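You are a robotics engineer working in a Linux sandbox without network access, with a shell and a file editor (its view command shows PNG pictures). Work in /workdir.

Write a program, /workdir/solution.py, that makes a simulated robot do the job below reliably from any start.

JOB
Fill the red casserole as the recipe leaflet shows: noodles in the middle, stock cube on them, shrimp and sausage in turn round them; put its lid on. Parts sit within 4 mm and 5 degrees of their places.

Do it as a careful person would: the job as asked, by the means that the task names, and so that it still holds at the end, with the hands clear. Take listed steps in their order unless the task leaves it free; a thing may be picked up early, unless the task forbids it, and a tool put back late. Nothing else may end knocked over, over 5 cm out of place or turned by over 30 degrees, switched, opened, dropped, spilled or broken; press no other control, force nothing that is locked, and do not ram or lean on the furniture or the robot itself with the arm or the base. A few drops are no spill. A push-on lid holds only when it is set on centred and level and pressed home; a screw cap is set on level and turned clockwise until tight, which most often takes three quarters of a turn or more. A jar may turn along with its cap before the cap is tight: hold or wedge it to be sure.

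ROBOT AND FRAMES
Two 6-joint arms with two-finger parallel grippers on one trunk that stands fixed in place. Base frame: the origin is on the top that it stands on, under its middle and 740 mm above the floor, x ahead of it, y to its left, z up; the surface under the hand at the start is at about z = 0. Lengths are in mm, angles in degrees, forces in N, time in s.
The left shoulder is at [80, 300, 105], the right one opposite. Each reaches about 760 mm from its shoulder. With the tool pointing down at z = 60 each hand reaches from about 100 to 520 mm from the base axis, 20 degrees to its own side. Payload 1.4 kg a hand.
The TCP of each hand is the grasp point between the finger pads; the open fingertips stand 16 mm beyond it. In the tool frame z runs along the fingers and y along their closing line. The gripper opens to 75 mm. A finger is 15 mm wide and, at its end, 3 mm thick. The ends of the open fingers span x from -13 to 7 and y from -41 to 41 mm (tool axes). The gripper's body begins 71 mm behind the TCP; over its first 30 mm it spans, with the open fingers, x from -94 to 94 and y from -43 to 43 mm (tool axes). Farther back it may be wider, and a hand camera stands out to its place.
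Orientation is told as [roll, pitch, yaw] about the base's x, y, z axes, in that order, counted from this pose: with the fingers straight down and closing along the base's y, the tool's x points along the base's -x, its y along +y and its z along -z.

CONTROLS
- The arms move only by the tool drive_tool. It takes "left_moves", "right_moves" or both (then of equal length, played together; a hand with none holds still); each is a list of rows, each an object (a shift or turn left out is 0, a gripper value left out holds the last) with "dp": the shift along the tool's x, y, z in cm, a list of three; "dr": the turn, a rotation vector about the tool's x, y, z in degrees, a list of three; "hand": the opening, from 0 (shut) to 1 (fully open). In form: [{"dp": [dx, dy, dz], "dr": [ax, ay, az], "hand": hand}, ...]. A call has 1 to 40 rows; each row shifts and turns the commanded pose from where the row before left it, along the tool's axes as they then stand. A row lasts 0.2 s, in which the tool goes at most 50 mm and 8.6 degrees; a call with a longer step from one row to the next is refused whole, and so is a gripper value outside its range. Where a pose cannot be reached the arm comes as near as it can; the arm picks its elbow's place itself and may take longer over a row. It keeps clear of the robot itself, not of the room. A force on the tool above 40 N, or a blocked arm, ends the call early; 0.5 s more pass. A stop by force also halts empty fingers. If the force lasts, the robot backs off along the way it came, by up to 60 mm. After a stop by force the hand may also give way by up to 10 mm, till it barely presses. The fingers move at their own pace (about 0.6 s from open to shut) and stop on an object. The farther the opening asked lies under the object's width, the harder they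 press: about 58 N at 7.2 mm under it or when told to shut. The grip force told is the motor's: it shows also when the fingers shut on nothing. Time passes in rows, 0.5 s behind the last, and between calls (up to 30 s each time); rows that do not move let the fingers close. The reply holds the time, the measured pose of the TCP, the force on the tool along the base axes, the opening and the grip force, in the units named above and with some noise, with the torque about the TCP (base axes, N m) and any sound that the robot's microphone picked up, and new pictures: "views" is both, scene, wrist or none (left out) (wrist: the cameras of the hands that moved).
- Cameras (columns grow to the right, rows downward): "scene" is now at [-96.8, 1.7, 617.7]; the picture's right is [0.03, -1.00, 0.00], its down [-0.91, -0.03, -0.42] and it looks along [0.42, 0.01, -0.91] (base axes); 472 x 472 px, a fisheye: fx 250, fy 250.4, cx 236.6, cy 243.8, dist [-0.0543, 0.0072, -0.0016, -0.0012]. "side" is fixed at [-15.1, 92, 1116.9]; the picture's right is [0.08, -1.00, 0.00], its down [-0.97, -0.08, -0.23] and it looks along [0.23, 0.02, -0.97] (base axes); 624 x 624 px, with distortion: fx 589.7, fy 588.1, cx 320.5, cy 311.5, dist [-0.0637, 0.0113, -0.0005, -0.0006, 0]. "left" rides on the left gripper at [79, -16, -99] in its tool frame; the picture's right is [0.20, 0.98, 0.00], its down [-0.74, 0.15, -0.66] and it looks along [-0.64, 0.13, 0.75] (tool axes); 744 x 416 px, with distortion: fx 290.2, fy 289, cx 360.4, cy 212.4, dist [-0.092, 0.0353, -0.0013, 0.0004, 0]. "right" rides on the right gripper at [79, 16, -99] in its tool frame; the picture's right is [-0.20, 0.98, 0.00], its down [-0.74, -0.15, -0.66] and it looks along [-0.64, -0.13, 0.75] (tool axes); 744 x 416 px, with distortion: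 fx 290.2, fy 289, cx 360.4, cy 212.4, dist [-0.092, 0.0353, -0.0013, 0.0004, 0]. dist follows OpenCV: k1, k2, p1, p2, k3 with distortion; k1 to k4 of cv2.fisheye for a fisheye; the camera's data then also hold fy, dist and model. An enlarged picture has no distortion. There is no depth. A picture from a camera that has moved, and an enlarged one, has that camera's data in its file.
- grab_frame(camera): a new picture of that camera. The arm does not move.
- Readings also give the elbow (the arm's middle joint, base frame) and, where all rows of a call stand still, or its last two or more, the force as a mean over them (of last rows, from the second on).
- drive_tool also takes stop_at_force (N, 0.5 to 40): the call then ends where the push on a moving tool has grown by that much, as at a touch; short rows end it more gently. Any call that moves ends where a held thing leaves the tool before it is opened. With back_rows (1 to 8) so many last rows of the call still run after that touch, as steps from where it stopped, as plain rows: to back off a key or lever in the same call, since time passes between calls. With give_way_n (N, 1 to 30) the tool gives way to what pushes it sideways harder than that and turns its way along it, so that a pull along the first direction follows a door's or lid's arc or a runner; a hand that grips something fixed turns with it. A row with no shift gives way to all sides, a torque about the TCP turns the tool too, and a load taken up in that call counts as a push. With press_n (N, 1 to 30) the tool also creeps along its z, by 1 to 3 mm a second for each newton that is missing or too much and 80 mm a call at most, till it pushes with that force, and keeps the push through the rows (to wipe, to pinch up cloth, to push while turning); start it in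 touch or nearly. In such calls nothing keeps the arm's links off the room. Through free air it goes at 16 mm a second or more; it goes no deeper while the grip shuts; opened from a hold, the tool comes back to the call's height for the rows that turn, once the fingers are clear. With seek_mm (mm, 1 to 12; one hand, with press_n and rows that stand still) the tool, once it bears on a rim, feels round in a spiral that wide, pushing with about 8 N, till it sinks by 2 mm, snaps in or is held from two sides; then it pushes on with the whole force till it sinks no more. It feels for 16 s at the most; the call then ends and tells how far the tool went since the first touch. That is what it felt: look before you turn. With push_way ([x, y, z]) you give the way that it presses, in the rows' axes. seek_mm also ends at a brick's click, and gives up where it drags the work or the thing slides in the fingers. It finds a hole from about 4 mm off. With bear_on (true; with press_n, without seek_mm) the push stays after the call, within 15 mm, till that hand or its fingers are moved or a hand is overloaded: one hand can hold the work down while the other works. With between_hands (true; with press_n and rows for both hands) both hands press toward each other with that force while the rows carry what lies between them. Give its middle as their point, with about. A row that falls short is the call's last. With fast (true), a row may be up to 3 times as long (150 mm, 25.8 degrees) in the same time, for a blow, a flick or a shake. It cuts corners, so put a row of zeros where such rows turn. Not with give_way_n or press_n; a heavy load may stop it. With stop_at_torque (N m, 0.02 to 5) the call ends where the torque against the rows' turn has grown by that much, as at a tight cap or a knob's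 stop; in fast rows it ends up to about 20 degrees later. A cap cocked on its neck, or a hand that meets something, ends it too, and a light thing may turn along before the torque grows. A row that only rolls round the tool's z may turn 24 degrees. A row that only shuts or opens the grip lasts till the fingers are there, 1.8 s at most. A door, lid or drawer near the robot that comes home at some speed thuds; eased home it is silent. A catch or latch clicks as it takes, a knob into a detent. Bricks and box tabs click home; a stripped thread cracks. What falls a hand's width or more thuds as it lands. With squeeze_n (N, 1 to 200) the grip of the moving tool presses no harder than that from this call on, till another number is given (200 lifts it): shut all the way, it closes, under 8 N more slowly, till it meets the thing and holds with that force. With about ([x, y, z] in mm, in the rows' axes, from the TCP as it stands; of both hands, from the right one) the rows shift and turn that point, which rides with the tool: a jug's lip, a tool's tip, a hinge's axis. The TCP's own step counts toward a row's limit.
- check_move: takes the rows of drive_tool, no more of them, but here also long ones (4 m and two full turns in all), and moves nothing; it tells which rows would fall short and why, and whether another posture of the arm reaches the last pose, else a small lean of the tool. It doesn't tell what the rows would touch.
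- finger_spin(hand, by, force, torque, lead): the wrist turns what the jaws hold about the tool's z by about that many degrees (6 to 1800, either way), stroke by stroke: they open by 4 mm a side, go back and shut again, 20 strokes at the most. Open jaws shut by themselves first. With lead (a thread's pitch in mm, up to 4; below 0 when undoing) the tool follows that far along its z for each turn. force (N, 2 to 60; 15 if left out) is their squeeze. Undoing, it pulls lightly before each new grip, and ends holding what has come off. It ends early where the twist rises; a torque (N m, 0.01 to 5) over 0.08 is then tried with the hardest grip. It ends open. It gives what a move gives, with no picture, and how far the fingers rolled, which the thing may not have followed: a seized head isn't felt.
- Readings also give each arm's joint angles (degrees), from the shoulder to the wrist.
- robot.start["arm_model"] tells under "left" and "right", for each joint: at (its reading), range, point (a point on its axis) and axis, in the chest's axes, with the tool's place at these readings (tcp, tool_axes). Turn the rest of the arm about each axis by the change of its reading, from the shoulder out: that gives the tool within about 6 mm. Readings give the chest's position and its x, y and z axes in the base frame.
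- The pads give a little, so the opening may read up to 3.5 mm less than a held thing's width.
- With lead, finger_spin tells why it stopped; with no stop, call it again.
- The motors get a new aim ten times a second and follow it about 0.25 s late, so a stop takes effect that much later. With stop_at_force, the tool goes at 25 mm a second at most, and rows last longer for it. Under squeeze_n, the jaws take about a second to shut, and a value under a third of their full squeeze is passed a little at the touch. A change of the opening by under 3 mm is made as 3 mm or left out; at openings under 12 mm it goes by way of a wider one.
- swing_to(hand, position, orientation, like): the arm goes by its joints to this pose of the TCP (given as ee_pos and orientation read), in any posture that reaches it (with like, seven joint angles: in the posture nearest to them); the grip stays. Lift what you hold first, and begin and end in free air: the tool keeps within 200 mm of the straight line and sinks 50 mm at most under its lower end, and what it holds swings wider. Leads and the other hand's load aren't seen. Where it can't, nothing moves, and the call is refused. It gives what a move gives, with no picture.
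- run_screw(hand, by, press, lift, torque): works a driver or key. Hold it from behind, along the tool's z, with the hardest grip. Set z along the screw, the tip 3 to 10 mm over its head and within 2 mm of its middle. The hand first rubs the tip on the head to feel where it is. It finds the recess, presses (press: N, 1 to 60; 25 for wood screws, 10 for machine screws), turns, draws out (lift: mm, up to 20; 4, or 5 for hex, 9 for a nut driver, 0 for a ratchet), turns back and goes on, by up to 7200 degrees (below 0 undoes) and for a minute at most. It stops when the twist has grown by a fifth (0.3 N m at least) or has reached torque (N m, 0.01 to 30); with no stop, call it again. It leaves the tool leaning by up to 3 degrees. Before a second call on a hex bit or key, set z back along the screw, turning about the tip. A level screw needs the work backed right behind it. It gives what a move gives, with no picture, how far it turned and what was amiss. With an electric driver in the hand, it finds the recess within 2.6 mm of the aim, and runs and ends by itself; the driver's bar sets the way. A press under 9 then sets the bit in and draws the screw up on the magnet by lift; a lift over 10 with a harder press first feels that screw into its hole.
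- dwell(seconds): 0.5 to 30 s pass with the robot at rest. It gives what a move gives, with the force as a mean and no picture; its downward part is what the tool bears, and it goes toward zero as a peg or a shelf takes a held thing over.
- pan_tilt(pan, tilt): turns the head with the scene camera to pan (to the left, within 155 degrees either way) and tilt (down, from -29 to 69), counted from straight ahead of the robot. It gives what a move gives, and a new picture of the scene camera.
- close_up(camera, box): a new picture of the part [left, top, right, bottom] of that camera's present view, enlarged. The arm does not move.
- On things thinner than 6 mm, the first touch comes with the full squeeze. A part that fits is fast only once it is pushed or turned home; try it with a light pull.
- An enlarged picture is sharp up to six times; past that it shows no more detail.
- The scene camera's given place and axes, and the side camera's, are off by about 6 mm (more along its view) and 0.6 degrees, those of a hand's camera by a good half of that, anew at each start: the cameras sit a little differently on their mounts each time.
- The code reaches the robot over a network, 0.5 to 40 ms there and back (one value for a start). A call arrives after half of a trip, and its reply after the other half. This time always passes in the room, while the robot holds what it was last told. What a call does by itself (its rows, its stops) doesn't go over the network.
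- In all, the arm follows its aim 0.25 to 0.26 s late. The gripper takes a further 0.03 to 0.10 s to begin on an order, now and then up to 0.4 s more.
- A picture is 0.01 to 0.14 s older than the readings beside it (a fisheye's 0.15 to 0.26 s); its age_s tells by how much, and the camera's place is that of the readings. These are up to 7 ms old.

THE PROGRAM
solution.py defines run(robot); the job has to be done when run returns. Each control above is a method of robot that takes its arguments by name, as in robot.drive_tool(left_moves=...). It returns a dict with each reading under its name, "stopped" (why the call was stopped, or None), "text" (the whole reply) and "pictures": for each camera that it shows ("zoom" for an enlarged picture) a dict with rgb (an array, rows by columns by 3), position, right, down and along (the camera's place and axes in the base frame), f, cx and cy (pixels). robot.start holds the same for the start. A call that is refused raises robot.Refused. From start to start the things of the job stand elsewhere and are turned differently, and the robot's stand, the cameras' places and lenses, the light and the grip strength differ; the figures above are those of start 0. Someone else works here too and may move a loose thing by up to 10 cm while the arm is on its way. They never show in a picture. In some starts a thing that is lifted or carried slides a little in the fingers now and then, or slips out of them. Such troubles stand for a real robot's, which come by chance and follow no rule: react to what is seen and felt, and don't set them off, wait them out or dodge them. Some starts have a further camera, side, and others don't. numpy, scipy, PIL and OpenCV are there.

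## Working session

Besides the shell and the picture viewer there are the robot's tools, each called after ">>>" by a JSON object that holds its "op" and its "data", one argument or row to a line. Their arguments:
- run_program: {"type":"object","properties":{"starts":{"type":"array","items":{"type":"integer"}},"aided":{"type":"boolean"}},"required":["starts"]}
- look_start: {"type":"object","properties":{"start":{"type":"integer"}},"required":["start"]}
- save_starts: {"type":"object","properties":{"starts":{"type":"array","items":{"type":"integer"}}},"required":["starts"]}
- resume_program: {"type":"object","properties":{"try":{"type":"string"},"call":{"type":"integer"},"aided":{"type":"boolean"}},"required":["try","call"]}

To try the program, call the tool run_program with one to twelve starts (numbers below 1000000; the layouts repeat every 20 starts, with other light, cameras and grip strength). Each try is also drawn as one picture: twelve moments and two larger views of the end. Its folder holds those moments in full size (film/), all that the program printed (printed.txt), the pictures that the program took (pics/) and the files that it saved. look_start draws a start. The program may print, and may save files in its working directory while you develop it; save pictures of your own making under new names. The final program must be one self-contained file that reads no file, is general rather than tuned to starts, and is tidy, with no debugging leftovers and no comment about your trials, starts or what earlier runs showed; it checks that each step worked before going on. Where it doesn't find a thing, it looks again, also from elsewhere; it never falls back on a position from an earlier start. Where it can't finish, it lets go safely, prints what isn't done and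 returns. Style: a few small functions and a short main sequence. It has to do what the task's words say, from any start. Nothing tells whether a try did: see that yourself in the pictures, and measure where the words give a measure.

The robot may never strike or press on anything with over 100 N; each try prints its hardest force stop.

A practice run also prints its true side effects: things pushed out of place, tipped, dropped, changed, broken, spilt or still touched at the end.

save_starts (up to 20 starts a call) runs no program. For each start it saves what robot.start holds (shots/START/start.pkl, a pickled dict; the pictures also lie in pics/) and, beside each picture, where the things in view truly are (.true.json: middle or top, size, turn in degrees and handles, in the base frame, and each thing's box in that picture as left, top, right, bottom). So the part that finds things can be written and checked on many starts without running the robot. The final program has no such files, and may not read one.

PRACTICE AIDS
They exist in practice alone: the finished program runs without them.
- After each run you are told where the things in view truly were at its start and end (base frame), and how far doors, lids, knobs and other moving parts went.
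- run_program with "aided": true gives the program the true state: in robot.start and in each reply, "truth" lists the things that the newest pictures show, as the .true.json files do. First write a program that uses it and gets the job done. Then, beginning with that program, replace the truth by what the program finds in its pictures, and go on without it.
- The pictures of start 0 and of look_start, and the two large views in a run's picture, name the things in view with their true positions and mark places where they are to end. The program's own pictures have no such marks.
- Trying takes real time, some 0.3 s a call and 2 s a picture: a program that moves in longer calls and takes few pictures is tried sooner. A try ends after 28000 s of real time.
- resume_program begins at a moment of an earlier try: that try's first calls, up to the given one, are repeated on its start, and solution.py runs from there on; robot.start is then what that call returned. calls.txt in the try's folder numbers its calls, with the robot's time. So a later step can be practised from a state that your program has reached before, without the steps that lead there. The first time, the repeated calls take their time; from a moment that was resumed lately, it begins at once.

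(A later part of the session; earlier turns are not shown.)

```bash
cd /workdir; cat src/a_*.py src/b_*.py
```

```text
"""Fills the red casserole as its recipe leaflet shows, then puts the lid on.

Lengths are in mm and angles in degrees. A pose is a 4 x 4 matrix in the base frame.
"""
import re
from contextlib import suppress
from dataclasses import dataclass, replace
from functools import cache, cached_property
from itertools import product

import cv2
import numpy as np
from numpy.linalg import inv, norm
from scipy.optimize import least_squares
from scipy.spatial.transform import Rotation


class Trouble(Exception):
    """A step did not work."""


class Hindered(Trouble):
    """A move falls short, as when the robot's own body is in its way."""


class Blocked(Trouble):
    """The tool bears on something before it is down."""


# ---------------------------------------------------------------- poses

def shift(x=0.0, y=0.0, z=0.0):
    offsets = np.stack(np.broadcast_arrays(x, y, z), -1)
    pose = np.tile(np.eye(4), offsets.shape[:-1] + (1, 1))
    pose[..., :3, 3] = offsets
    return pose


def turn(axis, degrees):
    angle = np.radians(degrees)
    i, j = ('xyz'.index(axis) + 1) % 3, ('xyz'.index(axis) + 2) % 3
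    pose = np.tile(np.eye(4), np.shape(angle) + (1, 1))
    pose[..., i, i] = pose[..., j, j] = np.cos(angle)
    pose[..., j, i], pose[..., i, j] = np.sin(angle), -np.sin(angle)
    return pose


def twist(numbers):
    """The pose of a shift and a rotation vector."""
    pose = shift(*numbers[:3])
    pose[:3, :3] = Rotation.from_rotvec(numbers[3:], degrees=True).as_matrix()
    return pose


def untwist(pose):
    return np.r_[pose[:3, 3], Rotation.from_matrix(pose[:3, :3]).as_rotvec(degrees=True)]


def apply(pose, points):
    return np.asarray(points) @ np.swapaxes(pose[..., :3, :3], -1, -2) + pose[..., None, :3, 3]


def heading(pose):
    return np.degrees(np.arctan2(pose[1, 0], pose[0, 0]))


def slant(pose):
    return np.degrees(np.arccos(np.clip(pose[..., 2, 2], -1, 1)))


def difference(pose, other):
    """How far apart two poses are, in mm and in degrees."""
    change = untwist(inv(pose) @ other)
    return norm(change[:3]), norm(change[3:])


def levelled(pose):
    return shift(*pose[:3, 3]) @ turn('z', heading(pose))


def about(pose, change):
    """The pose shifted, and turned about its own origin, along the base axes."""
    return shift(*pose[:3, 3]) @ change @ shift(*-pose[:3, 3]) @ pose


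def grid(*axes):
    return np.array(list(product(*axes)), float)


def circle(radius, z=0.0, count=24):
    angle = np.linspace(0, 2 * np.pi, count, endpoint=False)
    return np.c_[radius * np.cos(angle), radius * np.sin(angle), np.full(count, z)]


def soften(misses):
    """Shrinks large misses, so that they count for little in a least-squares fit."""
    return np.sign(misses) * np.sqrt(np.log1p(misses ** 2))


# ---------------------------------------------------------------- cameras

WARM = np.float32([1, -1.75, .75])


class View:
    """An enlarged picture, which has no distortion, with the pose of its camera and the shapes that block it."""

    def __init__(self, picture, pose, blocks=()):
        self.rgb, self.neutral = picture['rgb'].astype(np.float32), picture['neutral']
        self.focal, self.centre = picture['f'], np.array([picture['cx'], picture['cy']])
        self.pose = pose
        self.clear = np.pad(np.ones(np.subtract(self.rgb.shape[:2], 8), bool), 4) & ~self.silhouette(blocks)

    @cached_property
    def logs(self):
        return np.log(cv2.GaussianBlur(self.rgb, (0, 0), 1) + 12)

    def contrast(self, weights):
        image = self.logs @ np.float32(weights)
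        return image - np.median(image[::4, ::4])

    @cached_property
    def warmth(self):
        """Red and brown are positive, yellow and green negative; wood, white and grey are zero."""
        image = self.logs @ WARM
        image = image - np.clip(np.median(image[::4, ::4]), self.neutral - .015, self.neutral + .015)
        disc = cv2.getStructuringElement(cv2.MORPH_ELLIPSE, (int(self.focal / 55) * 2 + 1,) * 2)
        surroundings = np.clip(2 * cv2.morphologyEx(image, cv2.MORPH_CLOSE, disc) - .04, 0, .12)
        red, _, blue = np.moveaxis(self.rgb, 2, 0)
        burnt_out = np.clip((red - 232) / 12, 0, 1) * np.clip((red - blue - 3) / 8, 0, 1)
        return image + burnt_out * (surroundings > 0) * np.maximum(surroundings - image, 0)

    def pixels(self, points):
        return flatten(points, self.pose) * self.focal + self.centre

    def rays(self, pixels):
        """Directions in the camera's own axes."""
        return np.c_[(pixels - self.centre) / self.focal, np.ones(len(pixels))]

    def pixel_size(self, point):
        return norm(point - self.pose[:3, 3]) / self.focal

    def at_height(self, point, z):
        """Where the line of sight through a point is at a given height."""
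        eye = self.pose[:3, 3]
        return eye + (point - eye) * (z - eye[2]) / (point[2] - eye[2])

    def sample(self, image, points):
        """The image at a two-dimensional array of points, NaN outside it."""
        pixels = self.pixels(points).astype(np.float32)
        return cv2.remap(np.float32(image), pixels, None, cv2.INTER_LINEAR, borderValue=(np.nan,) * 3)

    def shows(self, points):
        column, row = np.clip(self.pixels(points), 0, np.subtract(self.clear.shape[::-1], 1)).astype(int).T
        return self.clear[row, column]

    def silhouette(self, shapes):
        return fill_hulls(self.rgb.shape[:2], map(self.pixels, shapes))


def flatten(points, camera):
    local = (points - camera[:3, 3]) @ camera[:3, :3]
    return local[..., :2] / np.maximum(local[..., 2:], 1)


def fill_hulls(size, pixel_sets):
    mask = np.zeros(size, np.uint8)
    for pixels in pixel_sets:
        cv2.fillConvexPoly(mask, cv2.convexHull(np.int32(np.clip(pixels, -1e5, 1e5).round())), 1)
    return mask > 0


def camera_pose(picture):
    pose = shift(*picture['position'])
    pose[:3, :3] = Rotation.from_matrix(np.c_[picture['right'], picture['down'], picture['along']]).as_matrix()
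    return pose


def close_up(robot, name, pose, points):
    """A picture that just holds the points, or the whole view if there are none."""
    lens = robot.start['pictures'][name]
    size = np.array(lens['rgb'].shape[1::-1])
    low, high = np.zeros(2), size
    if points is not None:
        local = apply(inv(pose), points)
        aside = norm(local[:, :2], axis=1)
        angle = np.minimum(np.arctan2(aside, local[:, 2]), 1.1)
        out = angle if lens.get('model') == 'fisheye' else np.tan(angle)
        out = out * (1 + lens['dist'][0] * out ** 2 + lens['dist'][1] * out ** 4)
        pixels = local[:, :2] * (lens['f'] * out / aside)[:, None] + [lens['cx'], lens['cy']]
        low, high = np.clip(pixels.min(0), 0, size - 60), np.clip(pixels.max(0), 60, size)
    picture = robot.close_up(camera=name, box=[int(side) for side in np.r_[low, high]])['pictures']['zoom']
    lit = lens['rgb'][lens['rgb'].min(2) > 40]
    return {**picture, 'neutral': np.median(np.log(lit + 12.) @ WARM)}


# ---------------------------------------------------------------- arms

UPPER_ARM, FOREARM, WRIST, ELBOW_BEND = 264.0, 252.2, 74.0, 13.76
LINKS = [shift(x=20), shift(z=UPPER_ARM), shift(z=FOREARM), shift(z=WRIST), shift(), shift(44, 0, 166.3)]
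LOWEST = np.array([-130, -80, 22, -85, -82, -114])
HIGHEST = np.array([130, 110, 168, 86, 82, 114])
DOWN = turn('y', 180)

# How an arm differs from its readings: what is expected, and how far off that may be.
FLAWS = np.array([[0, 0, 0, 0, -.8, 0],                      # shoulder mount
                  [0, 0, 0, 0, 0, 0],                        # camera mount
                  [0, 0, 0, 0, 0, 0],                        # joint offsets
                  [0, .04, .1, .3, .85, 0],                  # sag per N m
                  [.21, .05, .03, .08, .11, .04]])           # slack in the gears
FLAW_SPREAD = np.array([[12, 12, 6, .5, .5, .1], [2, 2, 2.5, .3, .3, .3], [2, 1.5, 1.5, 2.5, 2, 4],
                        [1e-3, .03, .06, .15, .2, 1e-3], [.04, .03, .02, .04, .05, .03]])


def forward(shoulder, joints):
    angles = joints + ELBOW_BEND * np.array([0, 0, -1, 1, 0, 0])
    pose = shoulder
    for number, (axis, link) in enumerate(zip('zyyyxz', LINKS)):
        pose = pose @ turn(axis, angles[..., number]) @ link
    return pose


def inverse(shoulder, pose, elbow=None):
    """The joint angles for tool poses, NaN where the arm is too short. A known elbow angle steadies them."""
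    wrist = inv(shoulder) @ pose @ inv(LINKS[5])
    swing = np.degrees(np.arctan2(wrist[..., 1, 3], wrist[..., 0, 3]))
    wrist = turn('z', -swing) @ wrist
    pitch = np.arctan2(wrist[..., 0, 2], wrist[..., 2, 2]) % (2 * np.pi)
    out = wrist[..., 0, 3] - LINKS[0][0, 3] - WRIST * np.sin(pitch)
    up = wrist[..., 2, 3] - WRIST * np.cos(pitch)
    with np.errstate(invalid='ignore'):
        bend = np.arccos((out ** 2 + up ** 2 - UPPER_ARM ** 2 - FOREARM ** 2) / (2 * UPPER_ARM * FOREARM))
    bend = bend if elbow is None else np.radians(elbow - ELBOW_BEND)
    upper = np.arctan2(out, up) - np.arctan2(FOREARM * np.sin(bend), UPPER_ARM + FOREARM * np.cos(bend))
    elbow = bend + np.radians(ELBOW_BEND)
    lean = -np.arcsin(np.clip(wrist[..., 1, 2], -1, 1))
    roll = np.arctan2(wrist[..., 1, 0], wrist[..., 1, 1])
    return np.degrees(np.stack([np.radians(swing), upper, elbow, pitch - upper - elbow, lean, roll], -1))


def burden(joints):
    """The arm's weight on each joint, in N m."""
    upper, fore, wrist, lean = np.sin(np.radians([joints[1], joints[1:3].sum() - ELBOW_BEND,
                                                  joints[1:4].sum(), joints[4]]))
    return np.r_[0, np.cumsum([1.6 * wrist, 5 * fore, 8.5 * upper])[::-1], -.6 * lean, 0]


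def rows_through(poses):
    return [{'dp': list(move[:3] / 10), 'dr': list(move[3:])} for move in map(untwist, inv(poses[:-1]) @ poses[1:])]


def fingers(opening):
    """The two fingers in the tool's axes, amply."""
    sections = ((18, -8, 6), (-12, -32, 8.5), (-37, -54, 18), (-55, -96, 26))
    return [np.array([(x, side * (opening / 2 + y), z) for z, back, thick in sections
                      for x, y in product((back, 10), (-2.5, thick))]) for side in (1, -1)]


def shortfall(pose, actual):
    """What a pose lacks to be at another: x, y, z and heading."""
    return np.r_[(pose - actual)[:3, 3], heading(pose @ inv(actual))]


class Arm:
    """One arm with its camera. `motors` are the angles it reads, `joints` the true ones."""

    def __init__(self, robot, name):
        self.robot, self.name = robot, name
        self.side = 1 if name == 'left' else -1
        self.origin = shift(60, 300 * self.side, 105)
        self.parked = np.array([30. * self.side, -25, 80, 80, 0, 0])
        self.flaws = FLAWS.copy()
        self.read(robot.start)
        self.mount = inv(forward(self.origin, self.motors)) @ camera_pose(robot.start['pictures'][name])
        self.aim, self.adrift, self.load = self.motors, False, None
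        self.friction, self.bias = np.array([.45, 1.3, 1, 1.1, .9, .9]), np.zeros(6)
        self.way, self.turned_at, self.play_then = np.zeros(6), self.motors, np.zeros(6)

    def read(self, reply):
        self.reading = {'position': reply[self.name + '_ee_pos'], 'orientation': reply[self.name + '_orientation'],
                        'like': reply[self.name + '_joint angles']}
        pose = shift(*self.reading['position'])
        pose[:3, :3] = Rotation.from_euler('xyz', self.reading['orientation'], degrees=True).as_matrix()
        self.motors = inverse(self.origin, pose @ DOWN, self.reading['like'][3])
        self.opening, self.upthrust = reply[self.name + '_opening'], reply[self.name + '_force'][2]

    def play(self, motors):
        """Where each joint is within its slack, from -1 to 1."""
        return np.clip(self.play_then - (motors - self.turned_at) / np.maximum(self.flaws[4], .01), -1, 1)

    def true_joints(self, motors, play):
        return motors + self.flaws[2] + self.flaws[3] * burden(motors) + self.flaws[4] * play

    def camera_at(self, motors, play):
        return forward(self.shoulder, self.true_joints(motors, play)) @ self.lens

    @property
    def shoulder(self):
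        return self.origin @ twist(self.flaws[0])

    @property
    def lens(self):
        return self.mount @ twist(self.flaws[1])

    @property
    def joints(self):
        return self.true_joints(self.motors, self.play(self.motors))

    @property
    def pose(self):
        return forward(self.shoulder, self.joints)

    def spare(self, joints):
        """Degrees left to the nearest joint limit, negative when out of reach."""
        motors = joints - self.flaws[2]
        return np.nan_to_num(np.minimum(motors - LOWEST, HIGHEST - motors).min(-1), nan=-99)

    def look(self, points=None):
        picture = close_up(self.robot, self.name, self.pose @ self.lens, points)
        motors = inverse(self.origin, camera_pose(picture) @ inv(self.mount))
        motors = self.motors if np.isnan(motors).any() else motors
        camera = self.camera_at(motors, self.play(self.motors))
        view = View(picture, camera, [apply(camera @ inv(self.lens), finger) for finger in fingers(self.opening)])
        view.posture = motors, self.play(self.motors)
        return view

    def lead(self, motors):
        """How far the aim has to be ahead of the motors to overcome their friction and the load."""
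        load = np.r_[1, .45 + .095 * abs(burden(motors)[1]), 1, 1, 1, 1]
        return self.way * self.friction * load + self.bias

    def rows_to(self, aim, step):
        aim = np.clip(aim, LOWEST - 1.5, HIGHEST + 1.5)
        span = aim - self.aim
        lengths = np.abs(span) @ np.array([11, 11, 9, 4.3, 3, .8]), np.abs(span).sum()
        for count in range(1, int(max(lengths[0] / step, lengths[1] / 8)) + 2):
            poses = forward(self.origin, self.aim + span * np.linspace(0, 1, count + 1)[:, None])
            rows = rows_through(poses)
            if all(norm(row['dp']) <= step / 10 and norm(row['dr']) <= 8 for row in rows):
                break
        self.aim = aim
        return rows

    def allowed(self, path, opening):
        """Whether the robot's own body leaves room to go through true joint angles, once at the first of them."""
        way = np.vstack([np.linspace(self.joints, path[0], 4)[:-1], path])
        aims = [2 * joints - self.true_joints(joints, 0) for joints in way[1:]]
        aims = np.clip(aims + np.sign(np.diff(way, axis=0)) * self.friction, LOWEST - 1.5, HIGHEST + 1.5)
        rows = rows_through(forward(self.origin, np.vstack([self.aim, aims])))
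        text = self.robot.check_move(**{self.name + '_moves': [{**row, 'hand': opening / 75} for row in rows]})['text']
        return all(int(last_short) < 3 for last_short in re.findall(r'(\d+) \(row', text))

    def back_away(self):
        """Moves up and away from the nearest part of the robot's body."""
        pose = forward(self.origin, self.aim)
        away = min(pose[:2, 3] - [(0, 0), (60, 300), (60, -300)], key=norm)
        self.drive(self.rows_to(inverse(self.origin, shift(*22 * away / norm(away), 20) @ pose), 20))

    def relax(self):
        """Aims at where the arm is, which also sets the aim right after a move that fell short."""
        self.aim, self.way, self.adrift = self.motors, np.zeros(6), True
        with suppress(self.robot.Refused):
            self.read(self.robot.swing_to(hand=self.name, **self.reading))
            self.adrift = False

    def drive(self, rows, **options):
        for first in range(0, len(rows), 40):
            try:
                reply = self.robot.drive_tool(**{self.name + '_moves': rows[first:first + 40]}, **options)
            except self.robot.Refused as refusal:
                self.relax()
                raise Trouble(f'the {self.name} arm refused a move') from refusal
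            self.read(reply)
            if reply['stopped'] or 'short by' in reply['text']:
                print('STOP', reply['stopped'], [x[58:170] for x in reply['text'].split('\n') if 'short' in x], self.aim.round(1), self.motors.round(1))  # DEBUG
                self.relax()
                trouble = Trouble if reply['stopped'] and 'would meet' not in reply['text'] else Hindered
                raise trouble(f"the {self.name} arm was stopped: {reply['stopped'] or 'it fell short'}")

    def follow(self, path, step=40):
        """Goes through true joint angles, at most `step` mm in a row, and learns how far to aim ahead."""
        if self.adrift:
            self.relax()
        rows, motors, aim_before = [], self.motors, self.aim
        for joints in path:
            change = joints - self.true_joints(motors, self.play(motors))
            moving = np.abs(change) > .07
            turning = moving & (np.sign(change) != self.way)
            if turning.any():
                self.play_then = np.where(turning, self.play(motors), self.play_then)
                self.turned_at = np.where(turning, motors, self.turned_at)
                self.way = np.where(turning, np.sign(change), self.way)
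                rows += self.rows_to(np.where(turning, motors + self.lead(motors), self.aim), 40)
            motors = np.where(moving, 2 * joints - self.true_joints(joints, -self.way), motors)
            rows += self.rows_to(np.where(moving, motors + self.lead(motors), self.aim), step)
        self.drive(rows + [{}] * (2 if step > 15 or not rows else 0))
        surplus = np.where(self.aim != aim_before, self.aim - self.motors - self.lead(self.motors), 0)
        lesson = .35 * surplus - .21 * np.clip(surplus, -.5, .5)
        self.friction = np.clip(self.friction + lesson * self.way, .2, 2.5)
        self.bias = np.clip(self.bias + lesson, -1.5, 1.5)

    def line(self, pose, step=12):
        """Goes straight to a tool pose."""
        start = self.pose
        move = untwist(inv(start) @ pose)
        shares = np.linspace(0, 1, int(norm(move[:3]) / 12) + 2)[1:]
        path = inverse(self.shoulder, np.array([start @ twist(move * share) for share in shares]))
        if self.spare(path).min() < -2:
            raise Trouble(f'the {self.name} arm cannot reach')
        self.follow(path, step)

    def change_for(self, move, numbers, parts):
        """The turns of some joints by which the tool makes some parts of a small move in x, y, z and heading."""
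        now, turns = self.pose, np.eye(6)[numbers]
        effects = np.array([shortfall(pose, now) for pose in forward(self.shoulder, self.joints + turns)])
        return np.linalg.lstsq(effects.T[parts], move[parts], rcond=None)[0] @ turns

    def edge(self, pose, most):
        """Goes to a pose near by with just the joints that step finely, unless that tips the tool too much."""
        change = self.change_for(shortfall(pose, self.pose), [1, 3, 4, 5], [0, 1, 2, 3])
        if np.abs(change[:5]).max() < most and self.spare(self.joints + change) > 0:
            self.follow([self.joints + change], 12)
        else:
            self.line(pose)

    def settle(self, pose, within):
        """Brings the tool to a pose, but does not go on pressing if it stays above it."""
        learnt, lag = (self.friction, self.bias), 0
        for _ in range(6):
            if norm(shortfall(pose, self.pose) * [1, 1, .7, .7]) < within:
                return
            self.edge(pose, 1.5)
            above = (self.pose - pose)[2, 3]
            lag = lag + above if above > 1.5 else 0
            if lag > 7 and self.upthrust > 7:
                self.friction, self.bias = learnt
                self.relax()
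                raise Blocked(f'the {self.name} hand bears on something')

    def nudge(self, point, way):
        """Moves the fingertips along a level way as far as a point, with the wrist alone and without overshooting."""
        for attempt in range(10):
            lacking = (point - self.pose[:3, 3]) @ way
            if lacking < .6:
                return
            step = lacking - np.clip(lacking - 1.2, 0, 2.5) + .3 * max(attempt - 3, 0)
            self.follow([self.joints + self.change_for(np.r_[step * way, 0], [3, 4, 5], [0, 1, 3])], 4)

    def grip(self, opening, **options):
        self.drive([{'hand': opening / 75}], **options)
```

```bash
cd /workdir; cat src/c_*.py src/d_*.py
```

```text
# ---------------------------------------------------------------- the casserole
# Its own frame: the origin under its middle, x to the right and y along the handles, as on the leaflet.

RIM_RADIUS, RIM_Z, FLOOR_Z = 110.0, 68.0, 5.0
HANDLE_Z = 54.0


def handle_marks():
    """Points on the middle line of the two handles, and the level direction across it."""
    legs = [([side * (30.2 - .15 * (out - 118)), end * out, HANDLE_Z], [side, .15 * end, 0])
            for end, side, out in product((1, -1), (1, -1), range(120, 136, 3))]
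    return np.array(legs).transpose(1, 0, 2)


def ridges(view, image, points, across, width, reach, contrast):
    """Finds a bright line of the image near each point; gives which were found, and their rays."""
    offsets = np.arange(-reach - width, reach + width + .1, .25)
    side = int(width * 4)
    profiles = view.sample(image, points[:, None] + across[:, None] * offsets[:, None])
    height = np.nan_to_num(profiles[:, side:-side] - np.maximum(profiles[:, :-2 * side], profiles[:, 2 * side:]))
    found = np.flatnonzero(height.max(1) > contrast)
    window = height[found].argmax(1)[:, None] + np.arange(2 * side + 1)
    bump = profiles[found[:, None], window]
    bump = np.nan_to_num(np.clip(bump - (bump[:, [side]] + bump[:, [0, -1]].max(1)[:, None]) / 2, 0, None))
    middle = (bump * offsets[window]).sum(1) / bump.sum(1)
    return found, view.rays(view.pixels(points[found] + across[found] * middle[:, None]))


def rim_image(view):
    rgb = cv2.GaussianBlur(view.rgb, (0, 0), .7)
    return (rgb[..., 0] - rgb[..., 1:].mean(2)) / (rgb.sum(2) + 30)


def handle_image(view):
    return -np.log(cv2.GaussianBlur(view.rgb, (0, 0), .7)[..., 0].clip(45))


def sight_marks(view, pot, reach):
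    """The rim's red line and the black handles: points, directions along them, and the rays that show them."""
    marks = []
    for image, (points, across), width, contrast in (
            (rim_image(view), (circle(RIM_RADIUS, RIM_Z, 120), circle(1, 0, 120)), 3.25, .05),
            (handle_image(view), handle_marks(), 10, .35)):
        image = np.where(view.clear, image, np.nan)
        found, rays = ridges(view, image, apply(pot, points), across @ pot[:3, :3].T, width, reach, contrast)
        marks.append([points[found], np.cross([0, 0, 1], across[found]), rays])
    return np.concatenate(marks, axis=1)


def mark_misses(marks, camera, pot):
    """By how many mm the rays miss their marks."""
    points, along, rays = marks
    local = inv(pot) @ camera
    normals = np.cross(rays @ local[:3, :3].T, along)
    return ((points - local[:3, 3]) * normals).sum(1) / norm(normals, axis=1)


def fit_casserole(view, pot, reach, spread):
    """The casserole's pose as this view shows it, within a spread in its own axes, and the marks that fit it."""
    change = np.zeros(6)
    for reach, scale in ((reach, reach / 6), (min(reach, 8), 1), (4, .4), (3, .3)):
        marks = sight_marks(view, pot @ twist(change), reach)
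        change = least_squares(
            lambda x: np.r_[soften(mark_misses(marks, view.pose, pot @ twist(x)) / scale) / 2, x / spread], change).x
    pot = pot @ twist(change)
    return pot, marks[:, np.abs(mark_misses(marks, view.pose, pot)) < .9]


def calibrate(arm, scene):
    """Learns how the arm differs from its readings, from pictures of the casserole in many postures."""
    views = []
    for joints in calibration_postures(arm, scene):
        travel(arm, scene, joints)
        views.append(arm.look())

    def misses(numbers):
        arm.flaws = FLAWS + numbers.reshape(FLAWS.shape) * FLAW_SPREAD
        return np.concatenate([mark_misses(marks, arm.camera_at(*view.posture), scene.pot)
                               for view, marks in sightings] + [[]])

    numbers = np.zeros(FLAWS.size)
    for reach in (32, 20, 8):
        for view in views:
            view.pose = arm.camera_at(*view.posture)
        sightings = [(view, fit_casserole(view, scene.pot, reach, [reach, reach, 5, 1, 1, 3])[1])
                     for view in views]
        sightings = [(view, marks) for view, marks in sightings if marks.shape[1] >= 40]
        numbers = least_squares(lambda x: np.r_[.6 * soften(misses(x) * 8 / reach), x], numbers).x
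    error = np.abs(misses(numbers))
    print('cal', arm.name, len(sightings), np.percentile(error, [50, 90]).round(2), arm.flaws[:3].round(1).tolist())  # DEBUG
    if len(sightings) < 6 or np.percentile(error, 75) > 1.2:
        raise Trouble(f'the {arm.name} arm could not be calibrated')


def calibration_postures(arm, scene, count=10):
    """Widely differing postures from which the hand's camera has a good view of the rim."""
    x, y = scene.pot[:2, 3]
    low, high = [150, y - 330, TRAVEL_Z, -10, -20, -105], [x + 80, y + 150, TRAVEL_Z + 50, 45, 20, 105]
    x, y, z, tilt, lean, roll = np.random.default_rng(0).uniform(low, high, (5000, 6)).T
    swing = np.degrees(np.arctan2(y - arm.origin[1, 3], x - arm.origin[0, 3]))
    poses = shift(x, y, z) @ turn('z', swing) @ turn('y', 180 - tilt) @ turn('x', lean) @ turn('z', roll)
    joints = inverse(arm.shoulder, poses)
    cameras = inv(poses @ arm.lens) @ scene.pot
    rim = apply(cameras, circle(RIM_RADIUS, RIM_Z))
    across, down = rim[..., 0] / np.abs(rim[..., 2]), rim[..., 1] / np.abs(rim[..., 2])
    seen = (rim[..., 2] > 0) & (np.abs(across) < 1.2) & (np.abs(down) < .68) & (np.abs(across) > down + .4)
    above = apply(inv(cameras), np.zeros((1, 3)))[:, 0] - [0, 0, RIM_Z]
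    good = (arm.spare(joints) > 4) & (seen.mean(1) > .55) & (norm(above[:, :2], axis=1) < 1.6 * above[:, 2])
    joints = joints[good][clearance(arm, scene, poses[good], 75) > 18]
    if len(joints) < count:
        raise Trouble(f'the {arm.name} arm has no view of the casserole')
    chosen = [0]
    while len(chosen) < count:
        chosen.append(norm((joints[:, None] - joints[chosen]) * [2, 1.5, 1, 1, 1, .5], axis=2).min(1).argmax())
    return sorted(joints[chosen], key=lambda posture: posture[5])


# ---------------------------------------------------------------- the things

@dataclass(eq=False)
class Kind:
    name: str
    half: tuple              # half its size
    rounding: float          # the corner radius of its outline from above
    pieces: list             # point sets whose convex hulls make up its shape
    turns: int               # how often it looks the same in a full turn
    warmth: tuple = ()       # the range of its colour, from the end that is nearer to zero
    reddest: tuple = (-9, 9) # the range of its warmest part
    glossy: bool = False     # whether its lower half takes on the colour of the ground
    sheen: float = 0         # how far it seems to stand off the casserole's wall because it mirrors it
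    grip_yaws: tuple = ()    # ways in which the fingers may close on it
    rough_yaws: tuple = ()   # further ways, in which it may turn as they close
    tip_gap: float = 6       # how far the fingertips stay above its foot
    squeeze: float = 6       # N
    upright: 'Kind' = None   # what it is when set right, if it lies on its side or back
    righting: tuple = ()     # how far it is then tipped, and how high it is held, to be let go

    @property
    def family(self):
        return self.upright or self


@dataclass(eq=False)
class Solid:
    """A box with rounded upright edges."""
    pose: np.ndarray
    half: tuple
    rounding: float = 0

    def distance(self, points):
        local = np.abs(apply(inv(self.pose), points)) - self.half
        corner = local[..., :2] + self.rounding
        side = norm(np.maximum(corner, 0), axis=-1) + np.minimum(corner.max(-1), 0) - self.rounding
        return np.hypot(np.maximum(side, 0), np.maximum(local[..., 2], 0)) + np.minimum(
            np.maximum(side, local[..., 2]), 0)

    def corners(self):
        return np.maximum(apply(self.pose, block(self.half, 0)), [-np.inf, -np.inf, 0])


@dataclass(eq=False)
class Thing:
    kind: Kind
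    pose: np.ndarray
    quality: float = 1            # how well its outline fitted
    sighting: 'Thing' = None      # how the head's camera saw it
    pushed: tuple = None          # the way it was last pushed, and where that should have brought its middle

    @property
    def middle(self):
        return self.pose[:3, 3]

    @property
    def solid(self):
        return Solid(self.pose, self.kind.half, self.kind.rounding)

    def shapes(self, grown=0):
        return [apply(self.pose, piece * (1 + grown / np.array(self.kind.half))) for piece in self.kind.pieces]


def lathe(*rings):
    return np.vstack([circle(radius, z, 36) for radius, z in rings])


def block(half, bevel):
    return np.vstack([grid((1, -1), (1, -1), (1, -1)) * (np.array(half) - bevel * (1 - axis)) for axis in np.eye(3)])


def chain(*beads):
    """A bent body through beads given by x, y, z, radius and half height."""
    ball = np.vstack([circle(np.cos(angle), np.sin(angle), 16) for angle in np.radians(range(-88, 89, 22))])
    beads = [ball * [radius, radius, height] + [x, y, z] for x, y, z, radius, height in beads]
    return [np.vstack(pair) for pair in zip(beads, beads[1:])]


def fallen(kind):
    """The same thing on its side, with its top toward x."""
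    return replace(kind, half=kind.half[::-1], rounding=min(kind.rounding, 4), turns=2, upright=kind,
                   pieces=[apply(turn('y', 90), piece) for piece in kind.pieces], righting=((-64, 0), (-56, 0)),
                   grip_yaws=(0, 90, 180, 270),
                   rough_yaws=tuple(yaw + half for yaw in (20, 40, 70, 110, 140, 160) for half in (0, 180)))


def overturned(kind):
    """The same thing on its back, with its length along y."""
    return replace(kind, half=(kind.half[1], kind.half[0], kind.half[2]), upright=kind,
                   pieces=[apply(turn('y', 180) @ turn('z', 90), piece) for piece in kind.pieces],
                   righting=((-108, 38), (108, 38)), grip_yaws=tuple(-90 - yaw for yaw in kind.grip_yaws),
                   rough_yaws=tuple(-90 - yaw for yaw in kind.rough_yaws))


def alike(kind):
    """The turns that leave a thing looking the same."""
    return turn('z', np.arange(kind.turns) * 360 / kind.turns)


def nearest_alike(kind, pose, other):
    """The same thing's pose, turned as nearly like another as it looks the same."""
    poses = pose @ alike(kind)
    return poses[(poses[:, :3, :3] * other[:3, :3]).sum((1, 2)).argmax()]


NOODLES = Kind('noodle block', (23, 45, 12), 0, [block((23, 44.5, 10), 2.6)], 2, (-.12, -.33),
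               grip_yaws=(90,), rough_yaws=(65, 77, 103, 115), squeeze=12)
SHRIMP = Kind('shrimp', (20.5, 16.5, 7.5), 13,
              chain((-11.5, -9.9, -1.8, 7.6, 5.7), (-14.2, -1.8, -.3, 7.2, 5.3), (-9.4, 5.5, .3, 8.7, 7.2),
                    (-1.6, 8.7, .3, 8.9, 7.3), (7, 5.3, 0, 9.7, 8.2), (11.5, -4, 0, 9.8, 7)), 1, (.05, 2),
              reddest=(.16, 9), grip_yaws=(90, 99, -77, -87), tip_gap=-.5, sheen=1.2,
              rough_yaws=(-60, -45, -30, -15, 30, 45, 60, 120, 135, 150, 165, 210, 225, 240))
SAUSAGE = Kind('sausage', (16.5, 16.5, 14), 16.5,
               [lathe((13.8, -13.6), (15.8, -10.4), (16.7, -4), (16.7, 4), (15.8, 10.4), (13.8, 13.6))], 24, (.15, 2),
               glossy=True, grip_yaws=(0,))
CUBE = Kind('stock cube', (10.5, 10.5, 9.5), 0, [block((10.5, 10.5, 9.5), .6)], 4, (.05, 2),
            reddest=(-9, .22), grip_yaws=(0,), rough_yaws=(15, 30, 60, 75))
KNOB = Kind('lid', (17, 17, 6), 17, [lathe((16, -6), (17, -4), (17, 4), (15, 6)), lathe((8, -6), (8, -20)),
                                     lathe((15, -22), (9, -18))], 24, grip_yaws=(0,), tip_gap=-3, squeeze=200)
OTHER = Kind('thing that is not in the recipe', (17, 17, 10.5), 17, [lathe((15, -10.5), (17, 0), (15, 10.5))], 24,
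             (.15, 2))
PEPPER = Kind('pepper square', (16, 16, 5), 5, [block((16, 16, 5), 3)], 4, (-.35, -3))
BLADE = Kind('shut fingers', (9, 0, 12), 0, [block((9, 0, 12), 0)], 2, grip_yaws=(0,), tip_gap=13)
FINGER_BACK = 4.9
UPTURNED_SHRIMP = replace(overturned(SHRIMP), reddest=(-9, .27))
POSTURES = {SAUSAGE: [SAUSAGE, fallen(SAUSAGE)], SHRIMP: [SHRIMP, UPTURNED_SHRIMP], CUBE: [CUBE, fallen(CUBE)]}
KNOB_Z, LID_RADIUS, SEAT_Z = 52.0, 113.0, 60.0

# The leaflet's steps: what goes in, and its places in the casserole's frame.
QUARTERS = turn('z', [0, 90, 180, 270])
RECIPE = [(NOODLES, shift([23.8, -23.8], 0, FLOOR_Z + 12)),
          (SHRIMP, QUARTERS @ shift(-27.1, 76.3, FLOOR_Z + 7.5) @ turn('z', -6)),
          (SAUSAGE, QUARTERS @ shift(29.3, 71, FLOOR_Z + 14)),
          (CUBE, shift([0], 0, FLOOR_Z + 24 + 9.5))]
TOLERANCE = np.array([4, 5])     # mm and degrees


def misfit(thing, place):
    """How far a thing is from a place, as a share of what the job allows."""
    offset = inv(place) @ nearest_alike(thing.kind, thing.pose, place)
    askew = 0 if thing.kind is SAUSAGE else abs(heading(offset))
    return max(*(norm(offset[:2, 3]), askew) / TOLERANCE, slant(offset) / 10, 9 * bool(thing.kind.upright))
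```

```bash
cd /workdir; cat src/e_*.py
```

```text
# ---------------------------------------------------------------- seeing things

def tone(view, kind):
    """1 where the picture has the colour of the kind, 0 on what lies behind it."""
    if kind is KNOB:
        return np.clip(-view.contrast([1, 0, 0]) / .3 - .7, 0, 1) * np.clip(2 - np.abs(view.warmth) / .05, 0, 1)
    if kind is UPTURNED_SHRIMP:     # it is orange underneath
        redness = view.contrast([1, -1, 0])
        return np.clip((redness - np.percentile(redness[::4, ::4], 75)) / .1 - .3, 0, 1)
    warmth = view.warmth
    if kind.family is CUBE:     # the yellow of the noodles bleeds into its edges
        warmth = warmth + .07 * cv2.dilate(np.uint8(warmth < -.11), np.ones((int(view.focal / 25),) * 2))
    return np.clip(warmth / (kind.warmth[0] * .7 + np.sign(kind.warmth[0]) * .06), 0, 1)


def hull_order(flat):
    return cv2.convexHull(np.float32(flat * 1000), returnPoints=False)[:, 0]


def covered(points, corners):
    """Which flat points lie within a convex polygon."""
    sides, offsets = np.roll(corners, -1, 0) - corners, points[:, None] - corners
    return (sides[:, 0] * offsets[..., 1] - sides[:, 1] * offsets[..., 0] > 0).all(1)


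def outline(kind, camera):
    """Points round a thing's outline, and the directions along it and out of it; all in the thing's axes."""
    loops = [piece[hull_order(flatten(piece, camera))] for piece in kind.pieces]
    found = []
    for loop in loops:
        loop = np.vstack([loop, loop[0]])
        way = np.r_[0, np.cumsum(norm(np.diff(flatten(loop, camera), axis=0), axis=1))] * norm(camera[:3, 3])
        stops = np.arange(0, way[-1], max(kind.half) / 14)
        behind, points, ahead = (np.array([np.interp(stops + lead, way, axis, period=way[-1]) for axis in loop.T]).T
                                 for lead in (-1, 0, 1))
        out = np.cross(ahead - behind, points - camera[:3, 3])
        found.append([points, ahead - behind, out / norm(out, axis=1)[:, None]])
    found = np.concatenate(found, axis=1)
    beside = flatten(found[0] + .05 * found[2], camera)
    return found[:, ~np.any([covered(beside, flatten(loop, camera)) for loop in loops], axis=0)]


def steps(view, image, points, out, reach):
    """Finds where the image drops from 1 to 0 near each point; gives which were found, and their rays."""
    side, pitch = 7, .25
    offsets = np.arange(-reach - side * pitch, reach + side * pitch + .1, pitch)
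    profiles = view.sample(image, points[:, None] + out[:, None] * offsets[:, None])
    windows = np.lib.stride_tricks.sliding_window_view(profiles, 2 * side + 1, axis=1)
    drop = np.nan_to_num(windows[..., :side].mean(2) - windows[..., -side:].mean(2))
    drop *= 1 - .3 * np.abs(offsets[side:-side]) / reach
    found = np.flatnonzero(drop.max(1) > .3)
    best = drop[found].argmax(1)
    window = windows[found, best]
    high, low = window[:, :3].mean(1), window[:, -3:].mean(1)
    share = np.clip((window.mean(1) - low) / np.maximum(high - low, .1), 0, 1)
    edge = offsets[side + best] + (share - .5) * (2 * side + 1) * pitch
    return found, view.rays(view.pixels(points[found] + out[found] * edge[:, None]))


def sight_outline(view, image, kind, pose, reach):
    """The marks on the part of a thing's outline that is in sight, and how many there should be."""
    points, along, out = outline(kind, inv(pose) @ view.pose)
    spots = apply(pose, points)
    shown = np.flatnonzero(view.shows(spots) & (spots[:, 2] > pose[2, 3] - (5 if kind.glossy else 99)))
    if not len(shown):
        return np.zeros((3, 0, 3)), 0
    found, rays = steps(view, image, spots[shown], out[shown] @ pose[:3, :3].T, reach)
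    return np.array([points[shown[found]], along[shown[found]], rays]), len(shown)


def fit_thing(views, kind, pose, spread, reach=6):
    """The pose that fits the outlines best within a spread along the base axes, and how well, from 0 to 1."""
    def misses(change):
        moved = about(pose, twist(change))
        return [mark_misses(marks, view.pose, moved) for view, (marks, _) in zip(views, sightings)]

    images, change = [tone(view, kind) for view in views], np.zeros(6)
    for reach in np.linspace(reach, 2.5, 3):
        sightings = [sight_outline(view, image, kind, about(pose, twist(change)), reach)
                     for view, image in zip(views, images)]
        change = least_squares(lambda x: np.r_[soften(np.concatenate(misses(x)) * 3 / reach) / 2, x / spread],
                               change, x_scale=spread, ftol=1e-3).x
    qualities = [np.exp(-(miss / (1 + view.pixel_size(pose[:3, 3]))) ** 2).sum() / count
                 for view, miss, (_, count) in zip(views, misses(change), sightings) if count >= 20]
    return about(pose, twist(change)), min(qualities, default=0)


def match(view, kind, spot, reach, ground):
    """The level pose near a spot at which a thing's silhouette best covers its colour."""
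    sight = (spot - view.pose[:3, 3]) / norm(spot - view.pose[:3, 3])
    across = np.cross(view.pose[:3, 1], sight) / norm(np.cross(view.pose[:3, 1], sight))
    plane = np.array([across, np.cross(sight, across)])
    size = int(norm(kind.half)) + 6
    offsets = np.arange(-size - reach, size + reach + 1)
    image = np.where(view.clear, tone(view, kind) - .5, 0)
    patch = np.nan_to_num(view.sample(image, spot + np.dstack(np.meshgrid(offsets, offsets)) @ plane))
    options = []
    for spin in turn('z', np.arange(0, 360 / kind.turns, 15)):
        inside = np.uint8(fill_hulls((2 * size + 1,) * 2, (apply(spin, p) @ plane.T + size for p in kind.pieces)))
        template = 2 * np.float32(inside) - cv2.dilate(inside, np.ones((7, 7)))
        _, score, _, corner = cv2.minMaxLoc(cv2.matchTemplate(patch, template, cv2.TM_CCORR))
        options.append((score, spot + np.subtract(corner, reach) @ plane, spin))
    _, point, spin = max(options, key=lambda option: option[0])
    for _ in range(2):
        point = view.at_height(point, ground(point, kind) + kind.half[2])
    return shift(*point) @ spin


def recognise(views, starts, doubt=1):
    """The kind, pose and quality that fit best from some first guesses; level unless a tilt fits beyond doubt."""
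    rise = .5 if len(views) == 1 else 4
    fits = [(kind, *fit_thing(views, kind, levelled(pose), [6, 6, rise, .2, .2, 15])) for kind, pose in starts]
    if max(fit[2] for fit in fits) < .95 - doubt:
        for (kind, pose, _), (x, y) in product(list(fits), ((1, 0), (-1, 0), (0, 1), (0, -1))):
            pose, quality = fit_thing(views, kind, about(pose, twist([0, 0, 0, 22 * x, 22 * y, 0])),
                                      [6, 6, rise, 15, 15, 15])
            fits.append((kind, pose, quality - (doubt + .04 * bool(kind.upright) if 10 < slant(pose) < 55 else 1)))
    return max(fits, key=lambda fit: fit[2])


def has_hole(view, pose):
    """Whether the top of an upright piece of sausage has a dark hole in it."""
    top = view.at_height(pose[:3, 3] + [0, 0, 10.5], pose[2, 3] + 10.5)
    patch = view.sample(view.logs[..., 0], top + grid(range(-7, 8), range(-7, 8), [0])[None])
    return np.percentile(patch, 6) < np.percentile(patch, 75) - .55


def coloured(view, kind):
    if kind is UPTURNED_SHRIMP:
        return tone(view, kind) > .5
    low, high = sorted(kind.warmth)
    reddish = (view.contrast([1, -1, 0]) > 0) | (view.rgb[..., 0] > 240)
    return (view.warmth > low) & (view.warmth < high) & (reddish | (low < 0))


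def has_colours(view, thing, free):
    """Whether most of a thing has its colour, and its reddest part is as red as it should be."""
    body = view.silhouette(thing.shapes()) & view.clear
    if (coloured(view, thing.kind) & free)[body].sum() <= .55 * body.sum():
        return False
    return thing.kind.reddest[0] < np.percentile(view.warmth[body], 97) < thing.kind.reddest[1]


def guesses(view, family, spot, reach, ground):
    """A first pose for each posture of a thing; only its colours tell well that a shrimp is on its back."""
    found = [(kind, match(view, kind, spot, reach, ground)) for kind in POSTURES.get(family, [family])]
    return [(kind, pose) for kind, pose in found
            if kind is not UPTURNED_SHRIMP or has_colours(view, Thing(kind, pose), view.clear)]


def identify(view, families, spot, free, ground):
    """The thing that fits best near a spot, if any does."""
    things = [Thing(*recognise([view], guesses(view, family, spot, int(max(family.half)), ground)))
              for family in families]
    least = max(.4, *(thing.quality - .15 for thing in things))
    best = max((thing for thing in things if thing.quality > least and has_colours(view, thing, free)),
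               key=lambda thing: thing.quality, default=None)
    if best and best.kind is SAUSAGE and has_hole(view, best.pose):
        best.kind = OTHER
    return best


def find_things(view, free, ground):
    """The things within the free part of a picture."""
    things = []
    for families in ((SAUSAGE, SHRIMP, CUBE), (PEPPER,), (NOODLES,)):
        mask = cv2.morphologyEx(np.uint8(coloured(view, families[-1]) & free), cv2.MORPH_CLOSE, np.ones((3, 3)))
        for _ in range(30):
            _, deepest, _, pixel = cv2.minMaxLoc(cv2.distanceTransform(mask, cv2.DIST_L2, 3))
            spot = view.at_height(apply(view.pose, view.rays([pixel]))[0], 20)
            likely = [family for family in families if deepest * view.pixel_size(spot) > .55 * min(family.half)]
            if not likely:
                break
            cv2.circle(mask, pixel, int(deepest * 1.3), 0, -1)
            thing = identify(view, likely, spot, free, ground)
            if thing:
                things.append(thing)
                free = free & ~view.silhouette(thing.shapes(2))
                mask &= free
    return things
```

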